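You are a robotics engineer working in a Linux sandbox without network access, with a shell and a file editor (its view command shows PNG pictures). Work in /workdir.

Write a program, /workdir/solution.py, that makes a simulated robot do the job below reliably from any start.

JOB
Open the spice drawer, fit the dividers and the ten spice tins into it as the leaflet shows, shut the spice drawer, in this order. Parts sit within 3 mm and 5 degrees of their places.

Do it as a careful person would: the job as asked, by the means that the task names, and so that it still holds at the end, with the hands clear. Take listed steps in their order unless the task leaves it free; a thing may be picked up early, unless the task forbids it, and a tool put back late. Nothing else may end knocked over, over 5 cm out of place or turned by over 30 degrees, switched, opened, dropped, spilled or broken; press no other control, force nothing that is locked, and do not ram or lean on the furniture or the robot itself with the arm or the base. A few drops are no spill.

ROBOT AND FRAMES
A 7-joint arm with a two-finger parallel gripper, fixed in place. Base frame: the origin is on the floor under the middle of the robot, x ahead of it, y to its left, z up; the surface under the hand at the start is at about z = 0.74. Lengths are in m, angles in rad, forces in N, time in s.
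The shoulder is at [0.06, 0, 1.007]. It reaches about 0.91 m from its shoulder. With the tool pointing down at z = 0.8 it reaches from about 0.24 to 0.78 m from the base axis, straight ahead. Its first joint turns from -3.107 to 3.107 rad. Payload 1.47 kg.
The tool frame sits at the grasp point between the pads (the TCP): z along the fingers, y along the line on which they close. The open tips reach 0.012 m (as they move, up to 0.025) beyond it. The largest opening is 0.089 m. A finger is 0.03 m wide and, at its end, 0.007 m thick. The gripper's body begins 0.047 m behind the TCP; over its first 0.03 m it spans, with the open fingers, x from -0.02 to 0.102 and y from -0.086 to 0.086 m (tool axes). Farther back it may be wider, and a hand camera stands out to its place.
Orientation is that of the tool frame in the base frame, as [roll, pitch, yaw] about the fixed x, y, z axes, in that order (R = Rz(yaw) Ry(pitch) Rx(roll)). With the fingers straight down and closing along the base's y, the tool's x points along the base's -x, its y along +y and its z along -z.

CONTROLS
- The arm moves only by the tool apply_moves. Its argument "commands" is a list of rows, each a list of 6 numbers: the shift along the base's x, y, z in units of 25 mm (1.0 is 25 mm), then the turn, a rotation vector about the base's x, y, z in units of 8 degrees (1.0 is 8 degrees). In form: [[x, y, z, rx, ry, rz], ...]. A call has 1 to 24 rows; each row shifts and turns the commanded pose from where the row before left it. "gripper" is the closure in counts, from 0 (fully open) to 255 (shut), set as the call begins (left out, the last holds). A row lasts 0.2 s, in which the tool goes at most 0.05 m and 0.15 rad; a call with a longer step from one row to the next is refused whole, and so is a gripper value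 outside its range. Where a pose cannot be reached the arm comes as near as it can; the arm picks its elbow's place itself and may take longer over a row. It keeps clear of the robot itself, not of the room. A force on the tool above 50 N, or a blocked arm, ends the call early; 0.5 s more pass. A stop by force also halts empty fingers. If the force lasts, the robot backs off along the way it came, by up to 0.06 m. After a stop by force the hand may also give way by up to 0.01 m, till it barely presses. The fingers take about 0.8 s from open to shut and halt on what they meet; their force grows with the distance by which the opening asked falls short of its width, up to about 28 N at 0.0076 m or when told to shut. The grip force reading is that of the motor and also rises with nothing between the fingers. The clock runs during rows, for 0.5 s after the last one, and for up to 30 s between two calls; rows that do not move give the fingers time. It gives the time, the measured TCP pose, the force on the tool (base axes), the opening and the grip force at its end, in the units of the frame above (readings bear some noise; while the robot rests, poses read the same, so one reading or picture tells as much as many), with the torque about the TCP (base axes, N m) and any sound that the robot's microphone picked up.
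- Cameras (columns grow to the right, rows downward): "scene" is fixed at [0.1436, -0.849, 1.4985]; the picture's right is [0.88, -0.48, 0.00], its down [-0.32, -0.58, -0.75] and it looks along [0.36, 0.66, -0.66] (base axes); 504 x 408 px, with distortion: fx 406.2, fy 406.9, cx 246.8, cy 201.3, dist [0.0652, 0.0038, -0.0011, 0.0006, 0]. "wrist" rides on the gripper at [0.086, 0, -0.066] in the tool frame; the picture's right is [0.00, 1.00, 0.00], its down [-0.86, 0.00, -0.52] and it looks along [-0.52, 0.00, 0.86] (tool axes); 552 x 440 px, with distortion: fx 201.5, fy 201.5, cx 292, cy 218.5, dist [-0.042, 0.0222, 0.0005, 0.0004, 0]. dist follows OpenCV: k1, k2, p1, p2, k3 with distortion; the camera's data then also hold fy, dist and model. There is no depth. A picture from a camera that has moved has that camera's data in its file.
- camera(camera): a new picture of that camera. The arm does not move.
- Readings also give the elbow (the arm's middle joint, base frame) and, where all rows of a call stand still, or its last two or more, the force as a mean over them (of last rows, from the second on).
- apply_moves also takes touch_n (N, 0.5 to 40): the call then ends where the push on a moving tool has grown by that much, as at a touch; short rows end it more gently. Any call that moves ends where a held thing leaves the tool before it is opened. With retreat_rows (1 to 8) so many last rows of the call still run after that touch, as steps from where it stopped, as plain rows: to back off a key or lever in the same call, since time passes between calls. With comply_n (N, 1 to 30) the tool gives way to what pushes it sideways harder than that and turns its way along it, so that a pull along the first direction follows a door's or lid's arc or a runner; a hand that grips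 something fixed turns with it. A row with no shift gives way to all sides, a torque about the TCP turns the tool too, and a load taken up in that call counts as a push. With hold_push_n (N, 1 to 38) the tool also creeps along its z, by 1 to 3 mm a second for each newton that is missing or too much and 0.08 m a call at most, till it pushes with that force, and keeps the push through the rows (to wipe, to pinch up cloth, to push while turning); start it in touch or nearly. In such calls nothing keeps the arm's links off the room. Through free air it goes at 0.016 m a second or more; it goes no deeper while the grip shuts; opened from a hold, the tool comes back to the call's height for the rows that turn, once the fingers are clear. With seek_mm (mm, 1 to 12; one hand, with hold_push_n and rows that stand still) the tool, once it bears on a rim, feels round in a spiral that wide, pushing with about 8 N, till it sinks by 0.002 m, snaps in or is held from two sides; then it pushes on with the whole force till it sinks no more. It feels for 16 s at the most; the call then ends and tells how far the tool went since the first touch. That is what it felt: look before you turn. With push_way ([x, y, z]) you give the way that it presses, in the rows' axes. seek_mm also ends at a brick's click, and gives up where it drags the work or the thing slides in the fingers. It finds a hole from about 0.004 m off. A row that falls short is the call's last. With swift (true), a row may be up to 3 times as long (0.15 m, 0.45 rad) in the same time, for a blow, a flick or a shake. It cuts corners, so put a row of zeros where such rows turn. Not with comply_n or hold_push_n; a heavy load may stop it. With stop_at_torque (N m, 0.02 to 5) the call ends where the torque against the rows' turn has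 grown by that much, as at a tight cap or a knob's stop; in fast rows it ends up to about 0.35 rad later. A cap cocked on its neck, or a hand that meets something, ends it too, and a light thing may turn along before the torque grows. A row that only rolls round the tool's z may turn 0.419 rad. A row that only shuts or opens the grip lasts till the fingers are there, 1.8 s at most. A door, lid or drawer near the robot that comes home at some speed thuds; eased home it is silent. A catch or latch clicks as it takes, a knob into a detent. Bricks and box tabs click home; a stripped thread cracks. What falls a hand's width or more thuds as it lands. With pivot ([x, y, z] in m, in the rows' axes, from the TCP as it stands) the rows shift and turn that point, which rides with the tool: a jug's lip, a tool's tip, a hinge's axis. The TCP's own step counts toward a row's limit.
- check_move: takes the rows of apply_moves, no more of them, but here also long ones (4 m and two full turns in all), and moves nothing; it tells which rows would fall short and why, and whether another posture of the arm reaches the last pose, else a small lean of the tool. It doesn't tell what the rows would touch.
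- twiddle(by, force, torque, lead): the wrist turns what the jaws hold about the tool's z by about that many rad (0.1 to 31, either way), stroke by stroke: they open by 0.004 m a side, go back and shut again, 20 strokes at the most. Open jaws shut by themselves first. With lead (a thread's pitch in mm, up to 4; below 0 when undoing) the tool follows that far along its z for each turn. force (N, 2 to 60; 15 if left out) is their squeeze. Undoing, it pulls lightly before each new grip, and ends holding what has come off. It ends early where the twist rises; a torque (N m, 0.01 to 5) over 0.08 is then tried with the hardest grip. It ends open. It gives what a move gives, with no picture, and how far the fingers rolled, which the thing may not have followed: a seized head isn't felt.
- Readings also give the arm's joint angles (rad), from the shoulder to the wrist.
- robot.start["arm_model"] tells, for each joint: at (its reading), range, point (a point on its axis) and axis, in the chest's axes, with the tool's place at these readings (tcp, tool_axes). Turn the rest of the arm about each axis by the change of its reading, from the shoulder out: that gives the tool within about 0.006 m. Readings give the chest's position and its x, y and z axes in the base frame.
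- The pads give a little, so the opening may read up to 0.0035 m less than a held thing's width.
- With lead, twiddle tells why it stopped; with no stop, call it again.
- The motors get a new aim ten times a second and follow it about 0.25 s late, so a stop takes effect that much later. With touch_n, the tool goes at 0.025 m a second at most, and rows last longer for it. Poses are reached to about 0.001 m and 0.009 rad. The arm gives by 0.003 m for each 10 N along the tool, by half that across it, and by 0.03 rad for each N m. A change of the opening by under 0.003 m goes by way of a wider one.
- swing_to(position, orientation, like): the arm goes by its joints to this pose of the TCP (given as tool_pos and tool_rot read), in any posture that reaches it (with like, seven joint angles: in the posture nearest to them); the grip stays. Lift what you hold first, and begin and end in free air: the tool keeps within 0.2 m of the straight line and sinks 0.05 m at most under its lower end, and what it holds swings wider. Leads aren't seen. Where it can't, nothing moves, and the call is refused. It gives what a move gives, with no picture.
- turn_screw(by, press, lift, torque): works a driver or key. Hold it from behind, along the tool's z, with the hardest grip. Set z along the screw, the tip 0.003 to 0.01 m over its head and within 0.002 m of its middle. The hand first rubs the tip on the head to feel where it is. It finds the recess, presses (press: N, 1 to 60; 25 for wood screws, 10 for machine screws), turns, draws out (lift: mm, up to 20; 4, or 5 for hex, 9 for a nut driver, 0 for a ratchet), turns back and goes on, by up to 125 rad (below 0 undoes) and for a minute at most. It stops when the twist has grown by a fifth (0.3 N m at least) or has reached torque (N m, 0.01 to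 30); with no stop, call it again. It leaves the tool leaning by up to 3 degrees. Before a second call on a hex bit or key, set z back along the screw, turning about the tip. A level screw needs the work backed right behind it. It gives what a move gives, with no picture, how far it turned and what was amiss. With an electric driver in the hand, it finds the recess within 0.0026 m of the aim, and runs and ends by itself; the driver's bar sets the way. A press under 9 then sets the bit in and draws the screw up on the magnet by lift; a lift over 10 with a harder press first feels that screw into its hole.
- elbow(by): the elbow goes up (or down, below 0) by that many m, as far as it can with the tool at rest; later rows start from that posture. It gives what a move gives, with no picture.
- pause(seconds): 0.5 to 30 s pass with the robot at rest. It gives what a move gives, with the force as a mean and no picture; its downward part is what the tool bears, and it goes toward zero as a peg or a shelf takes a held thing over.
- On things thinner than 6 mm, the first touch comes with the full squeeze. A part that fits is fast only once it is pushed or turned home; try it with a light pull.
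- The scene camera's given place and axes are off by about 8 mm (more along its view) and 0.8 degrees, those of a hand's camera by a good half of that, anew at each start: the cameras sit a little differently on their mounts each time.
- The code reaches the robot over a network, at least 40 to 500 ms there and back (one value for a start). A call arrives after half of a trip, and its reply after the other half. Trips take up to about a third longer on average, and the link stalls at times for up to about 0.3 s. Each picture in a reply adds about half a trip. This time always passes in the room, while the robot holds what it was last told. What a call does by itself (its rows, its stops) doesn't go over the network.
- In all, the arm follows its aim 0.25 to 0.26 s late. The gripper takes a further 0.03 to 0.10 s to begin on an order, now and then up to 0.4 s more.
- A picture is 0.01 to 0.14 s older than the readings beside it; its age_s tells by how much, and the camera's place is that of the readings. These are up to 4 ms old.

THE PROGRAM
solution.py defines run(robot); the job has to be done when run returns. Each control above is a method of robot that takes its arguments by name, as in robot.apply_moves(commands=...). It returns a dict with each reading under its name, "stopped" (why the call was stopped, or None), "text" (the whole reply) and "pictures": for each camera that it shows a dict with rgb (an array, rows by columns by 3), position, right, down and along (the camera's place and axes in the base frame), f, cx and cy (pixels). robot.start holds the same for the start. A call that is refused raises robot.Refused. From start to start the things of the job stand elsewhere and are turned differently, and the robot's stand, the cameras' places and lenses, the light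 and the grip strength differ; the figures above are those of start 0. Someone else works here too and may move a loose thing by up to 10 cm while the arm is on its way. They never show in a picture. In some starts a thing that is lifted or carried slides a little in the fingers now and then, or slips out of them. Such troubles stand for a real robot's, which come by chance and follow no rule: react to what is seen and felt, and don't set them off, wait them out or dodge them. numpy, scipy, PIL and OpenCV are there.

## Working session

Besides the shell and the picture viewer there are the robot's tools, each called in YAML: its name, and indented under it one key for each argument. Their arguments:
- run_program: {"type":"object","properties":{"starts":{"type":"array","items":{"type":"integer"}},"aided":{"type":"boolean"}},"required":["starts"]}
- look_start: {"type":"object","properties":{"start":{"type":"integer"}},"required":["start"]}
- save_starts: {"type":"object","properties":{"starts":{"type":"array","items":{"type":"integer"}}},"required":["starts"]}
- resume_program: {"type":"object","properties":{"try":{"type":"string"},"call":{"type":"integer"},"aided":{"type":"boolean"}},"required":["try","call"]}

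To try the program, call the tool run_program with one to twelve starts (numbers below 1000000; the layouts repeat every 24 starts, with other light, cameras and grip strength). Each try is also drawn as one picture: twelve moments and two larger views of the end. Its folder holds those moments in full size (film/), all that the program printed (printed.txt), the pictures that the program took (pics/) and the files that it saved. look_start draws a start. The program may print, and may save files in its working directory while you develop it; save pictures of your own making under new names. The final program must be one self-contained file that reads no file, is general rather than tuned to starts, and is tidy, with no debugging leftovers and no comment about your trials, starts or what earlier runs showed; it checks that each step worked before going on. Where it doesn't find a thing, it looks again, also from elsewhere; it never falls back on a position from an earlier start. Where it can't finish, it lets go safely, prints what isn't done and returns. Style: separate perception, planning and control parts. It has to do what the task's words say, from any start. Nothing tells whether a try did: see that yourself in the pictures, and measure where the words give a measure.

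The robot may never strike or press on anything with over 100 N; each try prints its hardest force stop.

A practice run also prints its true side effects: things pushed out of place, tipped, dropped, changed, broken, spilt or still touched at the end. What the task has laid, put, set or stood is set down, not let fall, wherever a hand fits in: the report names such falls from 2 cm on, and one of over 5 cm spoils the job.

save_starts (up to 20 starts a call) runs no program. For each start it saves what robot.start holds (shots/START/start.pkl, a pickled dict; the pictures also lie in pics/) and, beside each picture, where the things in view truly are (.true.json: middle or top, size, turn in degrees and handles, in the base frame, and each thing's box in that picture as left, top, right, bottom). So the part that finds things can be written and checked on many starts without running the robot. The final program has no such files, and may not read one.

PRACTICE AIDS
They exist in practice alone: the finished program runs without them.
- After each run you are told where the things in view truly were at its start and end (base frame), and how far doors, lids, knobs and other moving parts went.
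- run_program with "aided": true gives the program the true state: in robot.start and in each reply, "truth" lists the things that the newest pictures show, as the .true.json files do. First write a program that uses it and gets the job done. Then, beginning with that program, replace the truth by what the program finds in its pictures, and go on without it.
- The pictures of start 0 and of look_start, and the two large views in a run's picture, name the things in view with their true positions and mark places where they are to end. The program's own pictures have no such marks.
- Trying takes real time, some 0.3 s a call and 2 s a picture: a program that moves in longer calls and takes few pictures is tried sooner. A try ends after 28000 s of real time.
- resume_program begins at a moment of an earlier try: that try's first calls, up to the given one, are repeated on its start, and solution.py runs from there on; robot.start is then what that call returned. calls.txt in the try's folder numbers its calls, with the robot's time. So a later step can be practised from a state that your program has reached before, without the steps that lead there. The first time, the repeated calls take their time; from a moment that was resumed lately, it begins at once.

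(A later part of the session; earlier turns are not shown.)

run_program:
  starts: [165,166,167,168,169,170,171,172,173,174,175,176]
  aided: true

```text
start 165: the program ran to its end; ended at 809 s after 387 calls; force stops 0; side effects: none; picture: runs/021_start165/film.png
truly, at the start (base frame, m): spice drawer middle [0.648, 0.08, 0.781], slid to 0.0 (shut 0.0, open 0.175); long divider middle [0.527, 0.465, 0.768], turned -25.0 degrees; short divider middle [0.51, 0.427, 0.768], turned -25.0 degrees; short divider middle [0.492, 0.389, 0.768], turned -25.0 degrees; short divider middle [0.474, 0.351, 0.768], turned -25.0 degrees; short divider middle [0.457, 0.313, 0.768], turned -25.0 degrees; paprika tin middle [0.461, -0.048, 0.77], turned 161.0 degrees; basil tin middle [0.462, 0.035, 0.77], turned 172.0 degrees; salt tin middle [0.424, -0.15, 0.77], turned 45.0 degrees; sumac tin middle [0.442, -0.233, 0.77], turned -104.0 degrees; curry tin middle [0.585, -0.429, 0.77], turned 59.0 degrees; poppy seed tin middle [0.504, -0.148, 0.77], turned 44.0 degrees; turmeric tin middle [0.37, -0.335, 0.77], turned -141.0 degrees; pepper tin middle [0.403, -0.444, 0.77], turned 35.0 degrees; mint tin middle [0.536, -0.298, 0.77], turned 48.0 degrees; cinnamon tin middle [0.608, -0.186, 0.77], turned 56.0 degrees
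truly, at the end (base frame, m): spice drawer middle [0.648, 0.08, 0.781], slid to 0.0001 (shut 0.0, open 0.175); divider rack middle [0.486, 0.398, 0.75], turned -115.0 degrees; leaflet middle [0.83, 0.506, 0.873], turned -83.0 degrees
truly, parts that move: spice drawer slides from 0 (shut) to 175 (open) mm: 0 at the start, 0 to 175 on the way, 0.1 at the end
Done: look over the table
Done: clear the drawer's way
Done: open the drawer
Done: fit the dividers
Done: fit the tins
Done: shut the drawer
Done: put the rack back
calls 387

start 166: the program ran to its end; ended at 906 s after 408 calls; force stops 0; side effects: none; picture: runs/021_start166/film.png
truly, at the start (base frame, m): spice drawer middle [0.648, 0.08, 0.781], slid to 0.0 (shut 0.0, open 0.175); long divider middle [0.485, 0.528, 0.768], turned -4.0 degrees; short divider middle [0.482, 0.486, 0.768], turned -4.0 degrees; short divider middle [0.479, 0.444, 0.768], turned -4.0 degrees; short divider middle [0.477, 0.402, 0.768], turned -4.0 degrees; short divider middle [0.474, 0.36, 0.768], turned -4.0 degrees; paprika tin middle [0.542, -0.451, 0.77], turned 34.0 degrees; basil tin middle [0.682, -0.207, 0.77], turned 97.0 degrees; salt tin middle [0.409, -0.353, 0.77], turned 158.0 degrees; sumac tin middle [0.518, -0.151, 0.77], turned 132.0 degrees; curry tin middle [0.38, -0.052, 0.77], turned 116.0 degrees; poppy seed tin middle [0.541, -0.228, 0.77], turned 105.0 degrees; turmeric tin middle [0.321, -0.308, 0.77], turned 62.0 degrees; pepper tin middle [0.43, -0.261, 0.77], turned 68.0 degrees; mint tin middle [0.545, -0.33, 0.77], turned -120.0 degrees; cinnamon tin middle [0.393, -0.456, 0.77], turned -66.0 degrees
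truly, at the end (base frame, m): spice drawer middle [0.648, 0.08, 0.781], slid to 0.0 (shut 0.0, open 0.175); divider rack middle [0.479, 0.443, 0.75], turned -94.0 degrees; leaflet middle [0.818, 0.505, 0.873], turned -95.0 degrees
truly, parts that move: spice drawer slides from 0 (shut) to 175 (open) mm: 0 at the start, 0 to 175 on the way, 0 at the end
Done: look over the table
Done: clear the drawer's way
Done: open the drawer
Done: fit the dividers
Done: fit the tins
Done: shut the drawer
Done: put the rack back
calls 408

start 167: the program ran to its end; ended at 936 s after 467 calls; force stops 0; side effects: none; picture: runs/021_start167/film.png
truly, at the start (base frame, m): spice drawer middle [0.648, -0.07, 0.781], slid to 0.0 (shut 0.0, open 0.175); long divider middle [0.49, 0.321, 0.768], turned 4.0 degrees; short divider middle [0.493, 0.279, 0.768], turned 4.0 degrees; short divider middle [0.496, 0.238, 0.768], turned 4.0 degrees; short divider middle [0.499, 0.196, 0.768], turned 4.0 degrees; short divider middle [0.502, 0.154, 0.768], turned 4.0 degrees; paprika tin middle [0.559, -0.273, 0.77], turned 176.0 degrees; basil tin middle [0.395, -0.016, 0.77], turned 88.0 degrees; salt tin middle [0.575, -0.433, 0.77], turned -26.0 degrees; sumac tin middle [0.339, -0.466, 0.77], turned -165.0 degrees; curry tin middle [0.402, -0.548, 0.77], turned -132.0 degrees; poppy seed tin middle [0.428, -0.171, 0.77], turned -37.0 degrees; turmeric tin middle [0.577, -0.349, 0.77], turned 52.0 degrees; pepper tin middle [0.361, -0.347, 0.77], turned -12.0 degrees; mint tin middle [0.746, -0.442, 0.77], turned -86.0 degrees; cinnamon tin middle [0.454, -0.335, 0.77], turned -112.0 degrees
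truly, at the end (base frame, m): spice drawer middle [0.648, -0.07, 0.781], slid to 0.0 (shut 0.0, open 0.175); divider rack middle [0.496, 0.238, 0.75], turned -86.0 degrees; leaflet middle [0.804, 0.365, 0.873], turned -88.0 degrees
truly, parts that move: spice drawer slides from 0 (shut) to 175 (open) mm: 0 at the start, 0 to 175 on the way, 0 at the end
Done: look over the table
Done: clear the drawer's way
Done: open the drawer
Done: fit the dividers
Done: fit the tins
Done: shut the drawer
Done: put the rack back
calls 467

start 168: the program ran to its end; ended at 839 s after 400 calls; force stops 0; side effects: none; picture: runs/021_start168/film.png
truly, at the start (base frame, m): spice drawer middle [0.698, -0.07, 0.781], slid to 0.0 (shut 0.0, open 0.175); long divider middle [0.519, 0.369, 0.768], turned -26.0 degrees; short divider middle [0.501, 0.331, 0.768], turned -26.0 degrees; short divider middle [0.483, 0.293, 0.768], turned -26.0 degrees; short divider middle [0.465, 0.255, 0.768], turned -26.0 degrees; short divider middle [0.447, 0.217, 0.768], turned -26.0 degrees; paprika tin middle [0.439, -0.053, 0.77], turned 43.0 degrees; basil tin middle [0.497, -0.48, 0.77], turned -6.0 degrees; salt tin middle [0.568, -0.375, 0.77], turned -175.0 degrees; sumac tin middle [0.816, -0.407, 0.77], turned -45.0 degrees; curry tin middle [0.472, -0.166, 0.77], turned 40.0 degrees; poppy seed tin middle [0.444, -0.343, 0.77], turned -164.0 degrees; turmeric tin middle [0.663, -0.535, 0.77], turned 93.0 degrees; pepper tin middle [0.447, -0.267, 0.77], turned -113.0 degrees; mint tin middle [0.411, -0.54, 0.77], turned -148.0 degrees; cinnamon tin middle [0.672, -0.372, 0.77], turned 156.0 degrees
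truly, at the end (base frame, m): spice drawer middle [0.698, -0.07, 0.781], slid to -0.0 (shut 0.0, open 0.175); divider rack middle [0.482, 0.291, 0.75], turned -116.0 degrees; leaflet middle [0.857, 0.365, 0.873], turned -88.0 degrees
truly, parts that move: spice drawer slides from 0 (shut) to 175 (open) mm: 0 at the start, 0 to 175 on the way, -0 at the end
Done: look over the table
Done: clear the drawer's way
Done: open the drawer
Done: fit the dividers
Done: fit the tins
Done: shut the drawer
Done: put the rack back
calls 400

start 169: the program ran to its end; ended at 1047 s after 478 calls; force stops 0; side effects: none; picture: runs/021_start169/film.png
truly, at the start (base frame, m): spice drawer middle [0.648, 0.08, 0.781], slid to 0.0 (shut 0.0, open 0.175); long divider middle [0.524, 0.501, 0.768], turned -18.0 degrees; short divider middle [0.511, 0.461, 0.768], turned -18.0 degrees; short divider middle [0.498, 0.421, 0.768], turned -18.0 degrees; short divider middle [0.484, 0.381, 0.768], turned -18.0 degrees; short divider middle [0.471, 0.341, 0.768], turned -18.0 degrees; paprika tin middle [0.515, -0.228, 0.77], turned -178.0 degrees; basil tin middle [0.472, 0.077, 0.77], turned 153.0 degrees; salt tin middle [0.361, 0.098, 0.77], turned -64.0 degrees; sumac tin middle [0.413, -0.127, 0.77], turned -69.0 degrees; curry tin middle [0.704, -0.225, 0.77], turned -109.0 degrees; poppy seed tin middle [0.385, -0.394, 0.77], turned -156.0 degrees; turmeric tin middle [0.551, -0.091, 0.77], turned 10.0 degrees; pepper tin middle [0.386, -0.284, 0.77], turned -55.0 degrees; mint tin middle [0.531, -0.363, 0.77], turned -148.0 degrees; cinnamon tin middle [0.366, 0.006, 0.77], turned -52.0 degrees
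truly, at the end (base frame, m): spice drawer middle [0.648, 0.08, 0.781], slid to -0.0 (shut 0.0, open 0.175); divider rack middle [0.498, 0.423, 0.75], turned -109.0 degrees; leaflet middle [0.861, 0.509, 0.873], turned -90.0 degrees
truly, parts that move: spice drawer slides from 0 (shut) to 175 (open) mm: 0 at the start, 0 to 175 on the way, -0 at the end
Done: look over the table
Done: clear the drawer's way
Done: open the drawer
Done: fit the dividers
Done: fit the tins
Done: shut the drawer
Done: put the rack back
calls 478

start 170: the program ran to its end; ended at 849 s after 439 calls; force stops 0; side effects: none; picture: runs/021_start170/film.png
truly, at the start (base frame, m): spice drawer middle [0.698, 0.03, 0.781], slid to 0.0 (shut 0.0, open 0.175); long divider middle [0.549, 0.418, 0.768], turned 20.0 degrees; short divider middle [0.563, 0.378, 0.768], turned 20.0 degrees; short divider middle [0.578, 0.339, 0.768], turned 20.0 degrees; short divider middle [0.592, 0.3, 0.768], turned 20.0 degrees; short divider middle [0.607, 0.26, 0.768], turned 20.0 degrees; paprika tin middle [0.575, -0.072, 0.77], turned 61.0 degrees; basil tin middle [0.538, -0.384, 0.77], turned -70.0 degrees; salt tin middle [0.4, -0.015, 0.77], turned -95.0 degrees; sumac tin middle [0.458, -0.37, 0.77], turned -67.0 degrees; curry tin middle [0.505, -0.157, 0.77], turned -125.0 degrees; poppy seed tin middle [0.762, -0.211, 0.77], turned 111.0 degrees; turmeric tin middle [0.413, -0.152, 0.77], turned -44.0 degrees; pepper tin middle [0.609, -0.162, 0.77], turned 21.0 degrees; mint tin middle [0.501, -0.474, 0.77], turned -141.0 degrees; cinnamon tin middle [0.571, 0.086, 0.77], turned 172.0 degrees
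truly, at the end (base frame, m): spice drawer middle [0.698, 0.03, 0.781], slid to 0.0 (shut 0.0, open 0.175); divider rack middle [0.573, 0.339, 0.75], turned -69.0 degrees; leaflet middle [0.861, 0.46, 0.873], turned -89.0 degrees
truly, parts that move: spice drawer slides from 0 (shut) to 175 (open) mm: 0 at the start, 0 to 175 on the way, 0 at the end
Done: look over the table
Done: clear the drawer's way
Done: open the drawer
Done: fit the dividers
Done: fit the tins
Done: shut the drawer
Done: put the rack back
calls 439

start 171: the program ran to its end; ended at 739 s after 401 calls; force stops 0; side effects: none; picture: runs/021_start171/film.png
truly, at the start (base frame, m): spice drawer middle [0.648, 0.18, 0.781], slid to 0.0 (shut 0.0, open 0.175); long divider middle [0.479, 0.556, 0.768], turned -26.0 degrees; short divider middle [0.461, 0.519, 0.768], turned -26.0 degrees; short divider middle [0.443, 0.481, 0.768], turned -26.0 degrees; short divider middle [0.424, 0.443, 0.768], turned -26.0 degrees; short divider middle [0.406, 0.405, 0.768], turned -26.0 degrees; paprika tin middle [0.665, -0.074, 0.77], turned 75.0 degrees; basil tin middle [0.66, -0.269, 0.77], turned -88.0 degrees; salt tin middle [0.452, 0.172, 0.77], turned -158.0 degrees; sumac tin middle [0.375, 0.259, 0.77], turned 120.0 degrees; curry tin middle [0.407, -0.081, 0.77], turned -155.0 degrees; poppy seed tin middle [0.559, -0.038, 0.77], turned 173.0 degrees; turmeric tin middle [0.361, -0.187, 0.77], turned 76.0 degrees; pepper tin middle [0.432, 0.043, 0.77], turned 163.0 degrees; mint tin middle [0.484, -0.055, 0.77], turned -85.0 degrees; cinnamon tin middle [0.677, -0.152, 0.77], turned 110.0 degrees
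truly, at the end (base frame, m): spice drawer middle [0.648, 0.18, 0.781], slid to 0.0 (shut 0.0, open 0.175); divider rack middle [0.443, 0.48, 0.75], turned -115.0 degrees
truly, parts that move: spice drawer slides from 0 (shut) to 175 (open) mm: 0 at the start, 0 to 175 on the way, 0 at the end
Done: look over the table
Done: clear the drawer's way
Done: open the drawer
Done: fit the dividers
Done: fit the tins
Done: shut the drawer
Done: put the rack back
calls 401

start 172: the program ran to its end; ended at 781 s after 381 calls; force stops 0; side effects: none; picture: runs/021_start172/film.png
truly, at the start (base frame, m): spice drawer middle [0.648, 0.08, 0.781], slid to 0.0 (shut 0.0, open 0.175); long divider middle [0.504, 0.445, 0.768], turned -14.0 degrees; short divider middle [0.494, 0.404, 0.768], turned -14.0 degrees; short divider middle [0.484, 0.363, 0.768], turned -14.0 degrees; short divider middle [0.474, 0.322, 0.768], turned -14.0 degrees; short divider middle [0.464, 0.281, 0.768], turned -14.0 degrees; paprika tin middle [0.507, 0.055, 0.77], turned -153.0 degrees; basil tin middle [0.582, -0.431, 0.77], turned -122.0 degrees; salt tin middle [0.438, 0.162, 0.77], turned -159.0 degrees; sumac tin middle [0.407, -0.266, 0.77], turned -25.0 degrees; curry tin middle [0.501, -0.372, 0.77], turned -171.0 degrees; poppy seed tin middle [0.581, -0.355, 0.77], turned 178.0 degrees; turmeric tin middle [0.351, 0.04, 0.77], turned 177.0 degrees; pepper tin middle [0.573, -0.143, 0.77], turned 81.0 degrees; mint tin middle [0.66, -0.299, 0.77], turned 97.0 degrees; cinnamon tin middle [0.443, -0.178, 0.77], turned 75.0 degrees
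truly, at the end (base frame, m): spice drawer middle [0.648, 0.08, 0.781], slid to 0.0 (shut 0.0, open 0.175); divider rack middle [0.484, 0.362, 0.75], turned -104.0 degrees; leaflet middle [0.824, 0.503, 0.873], turned -93.0 degrees
truly, parts that move: spice drawer slides from 0 (shut) to 175 (open) mm: 0 at the start, 0 to 175 on the way, 0 at the end
Done: look over the table
Done: clear the drawer's way
Done: open the drawer
Done: fit the dividers
Done: fit the tins
Done: shut the drawer
Done: put the rack back
calls 381

start 173: the program ran to its end; ended at 765 s after 434 calls; force stops 0; side effects: none; picture: runs/021_start173/film.png
truly, at the start (base frame, m): spice drawer middle [0.648, 0.08, 0.781], slid to 0.0 (shut 0.0, open 0.175); long divider middle [0.487, 0.432, 0.768], turned 4.0 degrees; short divider middle [0.49, 0.39, 0.768], turned 4.0 degrees; short divider middle [0.493, 0.348, 0.768], turned 4.0 degrees; short divider middle [0.496, 0.306, 0.768], turned 4.0 degrees; short divider middle [0.499, 0.264, 0.768], turned 4.0 degrees; paprika tin middle [0.494, 0.123, 0.77], turned 42.0 degrees; basil tin middle [0.396, -0.091, 0.77], turned -86.0 degrees; salt tin middle [0.764, -0.159, 0.77], turned 79.0 degrees; sumac tin middle [0.484, -0.139, 0.77], turned 101.0 degrees; curry tin middle [0.611, -0.179, 0.77], turned 180.0 degrees; poppy seed tin middle [0.537, -0.267, 0.77], turned 33.0 degrees; turmeric tin middle [0.35, -0.19, 0.77], turned 117.0 degrees; pepper tin middle [0.704, -0.291, 0.77], turned 102.0 degrees; mint tin middle [0.448, -0.318, 0.77], turned -121.0 degrees; cinnamon tin middle [0.451, 0.031, 0.77], turned -99.0 degrees
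truly, at the end (base frame, m): spice drawer middle [0.648, 0.08, 0.781], slid to 0.0 (shut 0.0, open 0.175); divider rack middle [0.49, 0.346, 0.75], turned -86.0 degrees; leaflet middle [0.863, 0.502, 0.873], turned -90.0 degrees
truly, parts that move: spice drawer slides from 0 (shut) to 175 (open) mm: 0 at the start, 0 to 175 on the way, 0 at the end
Done: look over the table
Done: clear the drawer's way
Done: open the drawer
Done: fit the dividers
Done: fit the tins
Done: shut the drawer
Done: put the rack back
calls 434

start 174: the program ran to its end; ended at 777 s after 391 calls; force stops 0; side effects: none; picture: runs/021_start174/film.png
truly, at the start (base frame, m): spice drawer middle [0.402, 0.515, 0.781], slid to 0.0 (shut 0.0, open 0.175); long divider middle [-0.019, 0.75, 0.768], turned 60.0 degrees; short divider middle [0.018, 0.729, 0.768], turned 60.0 degrees; short divider middle [0.054, 0.708, 0.768], turned 60.0 degrees; short divider middle [0.09, 0.686, 0.768], turned 60.0 degrees; short divider middle [0.126, 0.665, 0.768], turned 60.0 degrees; paprika tin middle [0.56, 0.056, 0.77], turned -133.0 degrees; basil tin middle [0.591, 0.239, 0.77], turned 83.0 degrees; salt tin middle [0.459, 0.297, 0.77], turned -134.0 degrees; sumac tin middle [0.235, 0.331, 0.77], turned -101.0 degrees; curry tin middle [0.691, 0.275, 0.77], turned 34.0 degrees; poppy seed tin middle [0.73, 0.121, 0.77], turned 108.0 degrees; turmeric tin middle [0.51, 0.164, 0.77], turned -8.0 degrees; pepper tin middle [0.394, 0.146, 0.77], turned 58.0 degrees; mint tin middle [0.609, -0.04, 0.77], turned -96.0 degrees; cinnamon tin middle [0.254, 0.461, 0.77], turned 108.0 degrees
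truly, at the end (base frame, m): spice drawer middle [0.402, 0.515, 0.781], slid to 0.0001 (shut 0.0, open 0.175); divider rack middle [0.054, 0.707, 0.75], turned -30.0 degrees; leaflet middle [0.259, 0.967, 0.873], turned -43.0 degrees
truly, parts that move: spice drawer slides from 0 (shut) to 175 (open) mm: 0 at the start, 0 to 175 on the way, 0.1 at the end
Done: look over the table
Done: clear the drawer's way
Done: open the drawer
Done: fit the dividers
Done: fit the tins
Done: shut the drawer
Done: put the rack back
calls 391

start 175: the program ran to its end; ended at 922 s after 449 calls; force stops 0; side effects: none; picture: runs/021_start175/film.png
truly, at the start (base frame, m): spice drawer middle [0.472, 0.444, 0.781], slid to 0.0 (shut 0.0, open 0.175); long divider middle [0.037, 0.631, 0.768], turned 67.0 degrees; short divider middle [0.076, 0.615, 0.768], turned 67.0 degrees; short divider middle [0.114, 0.599, 0.768], turned 67.0 degrees; short divider middle [0.153, 0.582, 0.768], turned 67.0 degrees; short divider middle [0.192, 0.566, 0.768], turned 67.0 degrees; paprika tin middle [0.453, 0.185, 0.77], turned -34.0 degrees; basil tin middle [0.686, -0.024, 0.77], turned 3.0 degrees; salt tin middle [0.338, 0.36, 0.77], turned 99.0 degrees; sumac tin middle [0.72, 0.111, 0.77], turned 62.0 degrees; curry tin middle [0.714, 0.219, 0.77], turned 55.0 degrees; poppy seed tin middle [0.711, 0.315, 0.77], turned -51.0 degrees; turmeric tin middle [0.445, 0.087, 0.77], turned -98.0 degrees; pepper tin middle [0.53, 0.219, 0.77], turned -113.0 degrees; mint tin middle [0.572, -0.001, 0.77], turned 165.0 degrees; cinnamon tin middle [0.591, 0.126, 0.77], turned -38.0 degrees
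truly, at the end (base frame, m): spice drawer middle [0.472, 0.444, 0.781], slid to 0.0 (shut 0.0, open 0.175); divider rack middle [0.115, 0.598, 0.75], turned -23.0 degrees; leaflet middle [0.267, 0.845, 0.873], turned -43.0 degrees
truly, parts that move: spice drawer slides from 0 (shut) to 175 (open) mm: 0 at the start, 0 to 175 on the way, 0 at the end
Done: look over the table
Done: clear the drawer's way
Done: open the drawer
Done: fit the dividers
Done: fit the tins
Done: shut the drawer
Done: put the rack back
calls 449

start 176: the program ran to its end; ended at 919 s after 457 calls; force stops 0; side effects: none; picture: runs/021_start176/film.png
truly, at the start (base frame, m): spice drawer middle [0.698, -0.02, 0.781], slid to 0.0 (shut 0.0, open 0.175); long divider middle [0.526, 0.296, 0.768], turned -1.0 degrees; short divider middle [0.526, 0.254, 0.768], turned -1.0 degrees; short divider middle [0.526, 0.212, 0.768], turned -1.0 degrees; short divider middle [0.525, 0.17, 0.768], turned -1.0 degrees; short divider middle [0.525, 0.128, 0.768], turned -1.0 degrees; paprika tin middle [0.692, -0.465, 0.77], turned 115.0 degrees; basil tin middle [0.411, -0.476, 0.77], turned 26.0 degrees; salt tin middle [0.573, -0.526, 0.77], turned -103.0 degrees; sumac tin middle [0.628, -0.295, 0.77], turned 72.0 degrees; curry tin middle [0.558, -0.038, 0.77], turned -56.0 degrees; poppy seed tin middle [0.585, -0.414, 0.77], turned 102.0 degrees; turmeric tin middle [0.541, -0.209, 0.77], turned -34.0 degrees; pepper tin middle [0.428, -0.161, 0.77], turned 107.0 degrees; mint tin middle [0.543, -0.295, 0.77], turned -71.0 degrees; cinnamon tin middle [0.452, -0.243, 0.77], turned -88.0 degrees
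truly, at the end (base frame, m): spice drawer middle [0.698, -0.02, 0.781], slid to 0.0 (shut 0.0, open 0.175); divider rack middle [0.522, 0.211, 0.75], turned -90.0 degrees; leaflet middle [0.848, 0.399, 0.873], turned -94.0 degrees
truly, parts that move: spice drawer slides from 0 (shut) to 175 (open) mm: 0 at the start, 0 to 175 on the way, 0 at the end
Done: look over the table
Done: clear the drawer's way
Done: open the drawer
Done: fit the dividers
Done: fit the tins
Done: shut the drawer
Done: put the rack back
calls 457
```

```bash
cd /workdir && python fin.py runs/021*; cat fin.py
```

```text
021_start165 15 bias 1.0 div max 1.4 tin max 2.2 (less bias 1.8) tilt 0 slips 1 fit_tin 10 place_tin 11 insert 5 find_tin 1
021_start166 15 bias 0.6 div max 0.8 tin max 1.9 (less bias 1.4) tilt 0 slips 0 fit_tin 11 place_tin 12 insert 5 find_tin 1
021_start167 15 bias 0.2 div max 0.7 tin max 2.1 (less bias 1.9) tilt 0 slips 1 fit_tin 10 place_tin 11 insert 5 find_tin 5
021_start168 15 bias 0.9 div max 1.3 tin max 1.9 (less bias 1.7) tilt 0 slips 0 fit_tin 10 place_tin 11 insert 5 find_tin 0
021_start169 15 bias 0.3 div max 1.2 tin max 1.9 (less bias 1.7) tilt 0 slips 0 fit_tin 10 place_tin 11 insert 5 find_tin 0
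021_start170 15 bias 0.5 div max 1.2 tin max 1.8 (less bias 1.5) tilt 0 slips 0 fit_tin 10 place_tin 11 insert 5 find_tin 1
021_start171 15 bias 1.5 div max 1.7 tin max 2.4 (less bias 1.9) tilt 0 slips 0 fit_tin 10 place_tin 10 insert 5 find_tin 0
021_start172 15 bias 0.1 div max 0.7 tin max 2.1 (less bias 2.0) tilt 0 slips 0 fit_tin 10 place_tin 10 insert 5 find_tin 0
021_start173 15 bias 0.0 div max 0.9 tin max 2.3 (less bias 2.3) tilt 0 slips 0 fit_tin 10 place_tin 10 insert 5 find_tin 1
021_start174 15 bias 0.9 div max 1.6 tin max 2.4 (less bias 2.1) tilt 0 slips 0 fit_tin 10 place_tin 11 insert 5 find_tin 0
021_start175 15 bias 0.5 div max 1.0 tin max 1.6 (less bias 1.8) tilt 0 slips 2 fit_tin 10 place_tin 12 insert 5 find_tin 3
021_start176 15 bias 1.2 div max 2.2 tin max 1.5 (less bias 1.5) tilt 0 slips 0 fit_tin 10 place_tin 12 insert 5 find_tin 0
import sys,re,numpy as np
from lib import *
for f in sys.argv[1:]:
    L=[l for l in open(f+'/dev.txt') if l.startswith('FINAL')]
    if not L: continue
    D=Pose.upright(0,0); names=list(TIN_COLOURS); T=[];V=[];tilt=0
    for l in L[-15:]:
        m=re.match(r'FINAL (.*) \[(.*)\] (\S+) (\S+)',l); p=np.array(m[2].split(),float); tilt=max(tilt,float(m[3]))
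        if 'tin' in m[1]: T.append(p-cell_place(D,names.index(m[1][:-4])).p*1e3)
        else: V.append(min((p-q.p*1e3 for q,_ in divider_places(D)),key=np.linalg.norm))
    # the mean of the dividers' x shows the error of the program's own drawer frame
    T,V=np.array(T),np.array(V); b=np.array([V[:,0].mean(),0,0])
    txt=open(f+'/dev.txt').read()
    print(f.rstrip('/')[5:],len(L),f'bias {b[0]:.1f} div max {np.linalg.norm(V,axis=1).max():.1f} tin max {np.linalg.norm(T,axis=1).max():.1f} (less bias {np.linalg.norm(T-b,axis=1).max():.1f}) tilt {tilt:.0f}','slips',txt.count('> leave_slipped'),'fit_tin',txt.count('> fit_tin '),'place_tin',txt.count('> place_tin'),'insert',txt.count('> insert_div'),'find_tin',txt.count('> find_tin '))
```

```bash
cd /workdir && cat src/a_base.py src/d_control.py
```

```text
"""Open the spice drawer, fit its dividers and ten tins as the leaflet shows, and shut it.

The file has five parts: measures of the parts, geometry, perception, planning and control, and
then the job that ties them together. Lengths are in m, angles in rad and forces in N.
"""
from copy import copy
from dataclasses import dataclass, field, replace
from functools import lru_cache, partial, reduce
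from itertools import islice, product

import cv2
import numpy as np
from scipy import ndimage
from scipy.optimize import linear_sum_assignment
from scipy.spatial.transform import Rotation

# ======================================================================================
# Measures of the parts
# ======================================================================================
# The cabinet's frame has its origin under the middle of the shut drawer's handle, x into the
# cabinet, y to the left and z as in the base frame.

TABLE_Z = 0.74
TABLE_X, TABLE_Y = (-0.265, 0.43), (-0.635, 0.63)
CABINET_X, CABINET_HALF, CABINET_TOP, BOARD = (0.040, 0.252), 0.2053, 0.854, 0.014
HANDLE_Z, HANDLE_HALF, HANDLE_RADIUS = 0.798, 0.129, 0.007
PANEL_X, PANEL_HALF, PANEL_Z = (0.0424, 0.0579), 0.1897, (0.747, 0.838)
TRAY_X, TRAY_HALF, TRAY_FLOOR, TRAY_TOP = (0.063, 0.186), 0.1575, 0.762, 0.8085
BACK_WALL, SIDE_WALL, RUNNER, RUNNER_Z = 0.008, 0.0095, 0.011, (0.769, 0.791)
TRAY_MIDDLE = sum(TRAY_X) / 2
TRAVEL = 0.175
GUIDE_PITCH = 0.0642
LONG_NOTCHES = [(k - 1.5) * GUIDE_PITCH for k in range(4)]
LEAFLET_FOOT, LEAFLET_Y, LEAFLET_LEAN, LEAFLET_HEIGHT = 0.165, (0.22, 0.65), 0.546, 0.31
PLAN_PITCH = 0.0234

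LONG, SHORT, THICK, HIGH, NOTCH = 0.313, 0.121, 0.006, 0.040, 0.009
RACK_HALF, RACK_FLOOR, RACK_TOP, RACK_PITCH, RIB_PAIR = (0.055, 0.103), 0.748, 0.760, 0.042, 0.018
TIN_RADIUS, BODY_RADIUS, TIN_HEIGHT, LID_HEIGHT = 0.023, 0.0221, 0.060, 0.014

# Lid colours, as red, green and blue relative to the table's.
TIN_COLOURS = {
    "paprika": (0.85, 0.27, 0.27), "basil": (0.39, 0.65, 0.43), "salt": (1.11, 1.17, 1.25),
    "sumac": (0.51, 0.36, 0.80), "curry": (1.08, 0.96, 0.28), "poppy seed": (0.29, 0.47, 0.91),
    "turmeric": (1.08, 0.59, 0.30), "pepper": (0.28, 0.29, 0.33), "mint": (0.34, 0.73, 0.82),
    "cinnamon": (0.55, 0.40, 0.32),
}
GREY_TINS = ("salt", "pepper")

SHOULDER = np.array([0.06, 0.0, 1.007])
UPPER_ARM, FOREARM, WRIST_OFFSET, WRIST_TO_TCP = 0.2977, 0.3512, 0.076, 0.2467
FULL_OPENING = 0.089
BODY_RIM = (0.042, 0.0, -0.047)     # where the gripper's body cuts off the wrist camera's sight

# ======================================================================================
# Geometry
# ======================================================================================

X, Y, Z = np.eye(3)


def wrap(angle):
    return (angle + np.pi) % (2 * np.pi) - np.pi


def turn(vector):
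    """The rotation matrix of a rotation vector."""
    return cv2.Rodrigues(np.asarray(vector, float))[0]


def turn_vector(matrix):
    return Rotation.from_matrix(matrix).as_rotvec()


def unit(v):
    return v / (np.linalg.norm(v, axis=-1, keepdims=True) + 1e-12)


def turn_onto(start, goal):
    """The rotation vector of the shortest turn from one direction to another."""
    axis = np.cross(start, goal)
    return unit(axis) * np.arctan2(np.linalg.norm(axis), start @ goal)


def heading(angle):
    return np.array([np.cos(angle), np.sin(angle), 0.0])


def bearing(point):
    """The direction in which the shoulder sees a point."""
    return np.arctan2(point[1] - SHOULDER[1], point[0] - SHOULDER[0])


@dataclass(frozen=True, eq=False)
class Pose:
    """A place p and axes R (as columns)."""
    p: np.ndarray
    R: np.ndarray

    @staticmethod
    def upright(x, y, z=0.0, yaw=0.0):
        return Pose(np.array([x, y, z], float), turn(yaw * Z))

    @property
    def yaw(self):
        return np.arctan2(self.R[1, 0], self.R[0, 0])

    def __matmul__(self, other):
        return Pose(self.p + self.R @ other.p, self.R @ other.R)

    def inverse(self):
        return Pose(-self.R.T @ self.p, self.R.T)

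    def world(self, local):
        return np.asarray(local, float) @ self.R.T + self.p

    def local(self, world):
        return (np.asarray(world, float) - self.p) @ self.R

    def shifted(self, by):
        return Pose(self.p + by, self.R)

    def at_height(self, z):
        return self.shifted((z - self.p[2]) * Z)

    def nudged(self, step):
        """Shifted by step[:3] and turned by step[3:], both in its own axes."""
        return self @ Pose(np.asarray(step[:3], float), turn(step[3:]))


def backed_off(tool, by):
    return tool.shifted(-by * tool.R[:, 2])


def hand_pose(point, yaw, lean=0.0, way=None):
    """The tool at a point, its camera facing along yaw, its fingers leant towards way."""
    way = bearing(point) if way is None else way
    down = turn(yaw * Z) @ np.diag([-1.0, 1.0, -1.0])
    return Pose(np.asarray(point, float), turn(lean * heading(way - np.pi / 2)) @ down)


class Box:
    def __init__(self, pose, half):
        self.pose, self.half = pose, np.asarray(half, float)

    @staticmethod
    def between(frame, low, high):
        low, high = np.minimum(low, high), np.maximum(low, high)
        return Box(Pose(frame.world((low + high) / 2), frame.R), (high - low) / 2)

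    @property
    def top(self):
        return self.pose.p[2] + np.abs(self.pose.R[2]) @ self.half

    def excess(self, points):
        return np.abs(self.pose.local(points)) - self.half

    def distance(self, points):
        """Signed distance of points from the surface."""
        over = np.moveaxis(self.excess(points), -1, 0)
        return np.sqrt(sum(np.maximum(over, 0) ** 2)) + np.minimum(reduce(np.maximum, over), 0)

    def crossing(self, start, ways, half):
        """The part of each ray start + t * way that runs inside, as first and last t."""
        a, b = (-half - start) / (ways + 1e-12), (half - start) / (ways + 1e-12)
        return reduce(np.maximum, np.minimum(a, b).T), reduce(np.minimum, np.maximum(a, b).T)

    def depth(self, eye, rays):
        """How far each ray runs till it meets the surface."""
        first, last = self.crossing(self.pose.local(eye), rays @ self.pose.R, self.half)
        return np.where((first < last) & (first > 0), first, np.inf)

    def hides(self, eye, points, skin=0.0005):
        start = self.pose.local(eye)
        first, last = self.crossing(start, self.pose.local(points) - start, self.half - skin)
        return (first < last) & (first < 1) & (last > 0)

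    def shifted(self, by):
        return type(self)(self.pose.shifted(by), self.half)

    def corners(self):
        return self.pose.world(self.half * np.array(list(product((-1, 1), repeat=3))))

    def surface(self, step=0.01):
        ticks = [np.linspace(-h, h, int(2 * h / step) + 2) for h in self.half]
        grid = np.array(list(product(*ticks)))
        return self.pose.world(grid[(np.abs(grid) >= self.half - 1e-9).any(1)])


class Cylinder(Box):
    """Round about its pose's z; half is (radius, radius, half height)."""

    def excess(self, points):
        q = self.pose.local(points)
        return np.stack([np.hypot(q[..., 0], q[..., 1]), np.abs(q[..., 2])], -1) - self.half[1:]

    def crossing(self, start, ways, half):
        first, last = super().crossing(start, ways, half)
        a, b = (ways[:, :2] ** 2).sum(1) + 1e-12, ways[:, :2] @ start[:2]
        root = np.sqrt(np.maximum(b * b - a * (start[:2] @ start[:2] - half[0] ** 2), 0))
        return np.maximum(first, (-b - root) / a), np.minimum(last, (-b + root) / a)

    def surface(self, step=0.01):
        return self.pose.world([self.half * (np.cos(a), np.sin(a), z)
                                for a in np.arange(16) * np.pi / 8 for z in np.linspace(-1, 1, int(2 * self.half[2] / step) + 2)])


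def clearance(points, solids):
    """How far each point is from the nearest of the solids."""
    return reduce(np.minimum, (solid.distance(points) for solid in solids), np.inf)


def keeps_off(points, solids, room):
    """Whether all points are at least this far from all solids."""
    return all(np.all(solid.distance(points[points[:, 2] <= solid.top + room]) > room) for solid in solids)


def tin_solid(pose):
    return Cylinder(pose, (TIN_RADIUS, TIN_RADIUS, TIN_HEIGHT / 2))


def divider_solid(pose, length):
    return Box(pose, (length / 2, THICK / 2, HIGH / 2))


def tip_reach(opening):
    """How far the fingertips stand out beyond the TCP; they swing on a parallelogram."""
    return np.sqrt(0.055 ** 2 - (opening / 2 - 0.009) ** 2) - 0.030


def finger_solids(tool, opening):
    """Boxes that enclose the pads, the fingers' backs, their joints and their links."""
    gap, tip = opening / 2, tip_reach(opening)
    spans = [((-0.015, gap, tip - 0.014), (0.015, gap + 0.007, tip)),
             ((-0.015, gap, tip - 0.056), (0.015, gap + 0.014, tip - 0.014)),
             ((-0.018, gap + 0.005, tip - 0.056), (0.018, gap + 0.023, tip - 0.038)),
             ((-0.018, gap * 0.6 + 0.005, -0.060), (0.018, gap + 0.033, tip - 0.050)),
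             ((-0.018, gap * 0.6 + 0.005, -0.075), (0.018, gap * 0.6 + 0.060, tip - 0.060))]
    return [Box.between(tool, np.multiply(low, (1, s, 1)), np.multiply(high, (1, s, 1))) for low, high in spans for s in (-1, 1)]


def hand_solids(tool, opening):
    """The fingers, the gripper's body and its camera."""
    spans = [((-0.022, -0.062, -0.080), (0.022, 0.062, -0.047)),
             ((-0.040, -0.060, -0.150), (0.040, 0.060, -0.077)),
             ((0.020, -0.030, -0.095), (0.103, 0.030, -0.047))]
    return finger_solids(tool, opening) + [Box.between(tool, np.array(low), np.array(high)) for low, high in spans]


def drawer_frame(cabinet, slide):
    return cabinet.shifted(-slide * cabinet.R[:, 0])


def furniture_solids(cabinet, slide):
    """The cabinet, and the drawer's handle, front panel, floor, walls, the handle's legs and the runners."""
    drawer, outer = drawer_frame(cabinet, slide), TRAY_HALF + SIDE_WALL
    back, r = TRAY_X[1] + BACK_WALL, HANDLE_RADIUS
    spans = [((-r, -HANDLE_HALF - r, HANDLE_Z - r), (r, HANDLE_HALF + r, HANDLE_Z + r)),
             ((PANEL_X[0], -PANEL_HALF, PANEL_Z[0]), (PANEL_X[1], PANEL_HALF, PANEL_Z[1])),
             ((PANEL_X[1], -outer, PANEL_Z[0]), (back, outer, TRAY_FLOOR)),
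             ((PANEL_X[1], -outer, TRAY_FLOOR), (TRAY_X[0], outer, TRAY_TOP)),
             ((TRAY_X[1], -outer, TRAY_FLOOR), (back, outer, TRAY_TOP))]
    spans += [((PANEL_X[1], s * TRAY_HALF, TRAY_FLOOR), (back, s * outer, TRAY_TOP)) for s in (-1, 1)]
    spans += [((0, s * HANDLE_HALF - r, HANDLE_Z - r), (PANEL_X[0], s * HANDLE_HALF + r, HANDLE_Z + r)) for s in (-1, 1)]
    spans += [((PANEL_X[1], s * outer, RUNNER_Z[0]), (CABINET_X[0] + TRAVEL, s * (outer + RUNNER), RUNNER_Z[1])) for s in (-1, 1)]
    case = Box.between(cabinet, np.array([CABINET_X[0], -CABINET_HALF, TABLE_Z]),
                       np.array([CABINET_X[1], CABINET_HALF, CABINET_TOP]))
    return [case] + [Box.between(drawer, np.array(low), np.array(high)) for low, high in spans]


def table_solid(cabinet):
    return Box.between(cabinet, np.array([TABLE_X[0], TABLE_Y[0], TABLE_Z - 0.03]), np.array([TABLE_X[1], TABLE_Y[1], TABLE_Z]))


def leaflet_frame(cabinet):
    """x runs to the reader's right and y down the sheet, from the middle of its foot."""
    down = -np.array([np.sin(LEAFLET_LEAN), 0, np.cos(LEAFLET_LEAN)])
    return cabinet @ Pose(np.array([LEAFLET_FOOT, np.mean(LEAFLET_Y), TABLE_Z]),
                          np.column_stack([-Y, down, np.cross(-Y, down)]))


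def divider_places(drawer):
    """Where the long divider and the four short ones belong, with their lengths."""
    z = TRAY_FLOOR + HIGH / 2
    places = [(drawer @ Pose.upright(TRAY_MIDDLE, 0, z, np.pi / 2), LONG)]
    return places + [(drawer @ Pose.upright(TRAY_MIDDLE, (1.5 - k) * GUIDE_PITCH, z, np.pi), SHORT) for k in range(4)]


def cell_place(drawer, cell):
    """The middle of a tin in its cell; cells count from the left, the back row first."""
    row, column = divmod(cell, 5)
    from_middle = (TRAY_X[1] - TRAY_MIDDLE + THICK / 2) / 2
    return drawer @ Pose.upright(TRAY_MIDDLE + from_middle * (1 - 2 * row), (2 - column) * GUIDE_PITCH,
                                 TRAY_FLOOR + TIN_HEIGHT / 2, np.pi)


def rack_slot(rack, index):
    """The middle of a divider in one of the rack's five slots; the rack's x runs along them."""
    return rack @ Pose.upright(0, (index - 2) * RACK_PITCH, RACK_FLOOR + HIGH / 2)


def rack_solid(rack):
    return Box.between(rack, np.array([-RACK_HALF[0], -RACK_HALF[1], TABLE_Z]), np.array([*RACK_HALF, RACK_TOP]))


# ======================================================================================
# Control
# ======================================================================================

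class Slipped(Exception):
    """The part has left the fingers."""


class Unfinished(Exception):
    """The job cannot go on."""


class Arm:
    """The arm, its gripper and its cameras. A stride is the way that the tool goes in one row."""
    BRISK, LADEN, SLOW, CREEP = 0.047, 0.036, 0.01, 0.002
    REST = [0.0] * 6

    def __init__(self, robot):
        self.robot, self.state = robot, robot.start
        self.camera = Camera()
        self.on_tool = self.pose.inverse() @ View(robot.start["pictures"]["wrist"], self.camera).given
        self.aim = self.pose    # the commanded pose, from which rows are counted
        self.gripped = None     # the width of what the fingers hold

    @property
    def pose(self):
        return Pose(np.array(self.state["tool_pos"], float), Rotation.from_euler("xyz", self.state["tool_rot"]).as_matrix())

    @property
    def opening(self):
        return self.state["width"]

    @property
    def force(self):
        return np.array(self.state.get("mean force", self.state["wrist_force"]), float)

    @property
    def torque(self):
        return np.array(self.state["wrist_torque"], float)

    @property
    def contorted(self):
        """Whether the wrist has flipped over, or the upper arm has twisted or swung far out."""
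        joints, aside = self.state["joint angles"], unit(np.cross(Z, wrist_joints(self.pose)[1] - SHOULDER))
        return joints[5] < -0.2 or abs(joints[2]) > 1.5 or abs(aside @ (self.state["elbow"] - SHOULDER)) > 0.13

    def look(self):
        return View(self.robot.camera(camera="wrist")["pictures"]["wrist"], self.camera, self.on_tool, self.opening)

    def look_at_scene(self):
        return View(self.robot.camera(camera="scene")["pictures"]["scene"], Camera())

    def send(self, rows, **options):
        """Run rows; tells whether they were stopped early."""
        for first in range(0, len(rows), 24):
            self.state = self.robot.apply_moves(commands=rows[first:first + 24], **options)
            if self.state["stopped"] is not None:
                return True
        return False

    def track_aim(self, aim):
        """The tool wavers round its commanded pose; the larger a miss, the more it counts as a change of that pose."""
        shift, tilt = self.pose.p - aim.p, turn_vector(self.pose.R @ aim.R.T)
        if np.linalg.norm(self.force) > 2.5 and np.linalg.norm(shift) < 0.005:
            self.aim = aim
        else:
            self.aim = Pose(aim.p + shift * min(1, np.linalg.norm(shift) / 0.005),
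                            turn(tilt * min(1, np.linalg.norm(tilt) / 0.035)) @ aim.R)

    def move(self, goals, stride=None, touch=None, opening=None, dwell=0):
        """Go through these poses in turn, then rest for some rows; tells whether the move was stopped early."""
        stride = stride or (self.LADEN if self.gripped else self.BRISK)
        rows, here, way = [], self.aim, unit(goals[-1].p - self.aim.p)
        for goal in goals:
            if np.linalg.norm(goal.p - here.p) < 0.004 and goal is not goals[-1] and np.allclose(goal.R, here.R, atol=0.02):
                continue
            rows += [self.REST] if rows else []
            for pose in way_between(here, goal, stride):
                rows.append([*((pose.p - here.p) / 0.025).tolist(), *(turn_vector(pose.R @ here.R.T) / np.radians(8)).tolist()])
                here = pose
        options = {"touch_n": touch, "gripper": None if opening is None else self.counts(opening)}
        stopped = self.send(rows + [self.REST] * dwell, **{name: value for name, value in options.items() if value is not None})
        if self.gripped and stopped and touch is None:
            self.send([self.REST] * 2)
        self.track_aim(here.shifted(way * (way @ (self.pose.p - here.p))) if stopped else here)
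        if self.gripped and self.opening < self.gripped - 0.003:
            self.open(self.gripped + 0.01)
            raise Slipped
        return stopped

    def settle(self, goal, tolerance, marks=((0, 0, 0),), tries=4):
        """Correct the pose till these points in the tool's frame are over their places; gives the miss left."""
        for attempt in range(tries + 1):
            miss = np.linalg.norm((self.pose.world(marks) - goal.world(marks)) * (1, 1, 0.4), axis=1).max()
            if miss < tolerance or attempt == tries:
                return miss
            self.move([goal])

    def swing(self, point):
        """Go by the joints to a high point, with the hand upright and the elbow up."""
        tool = hand_pose(point, bearing(point) + np.pi)
        self.state = self.robot.swing_to(position=tool.p.tolist(), orientation=Rotation.from_matrix(tool.R).as_euler("xyz").tolist(),
                                         like=[float(bearing(point)), -0.2, 0.0, 1.9, 0.0, 1.4, 0.0])
        self.track_aim(tool)

    @staticmethod
    def counts(opening):
        return int(np.clip(round(255 * (1 - opening / FULL_OPENING)), 0, 255))

    def open(self, opening):
        self.gripped = None
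        self.send([self.REST], gripper=self.counts(opening))

    def squeeze(self, width):
        """Shut the fingers; tells whether they hold something of about this width."""
        self.send([self.REST], gripper=255)
        holds = width - 0.0035 < self.opening < width + 0.003
        self.gripped = self.opening if holds else None
        return holds
```

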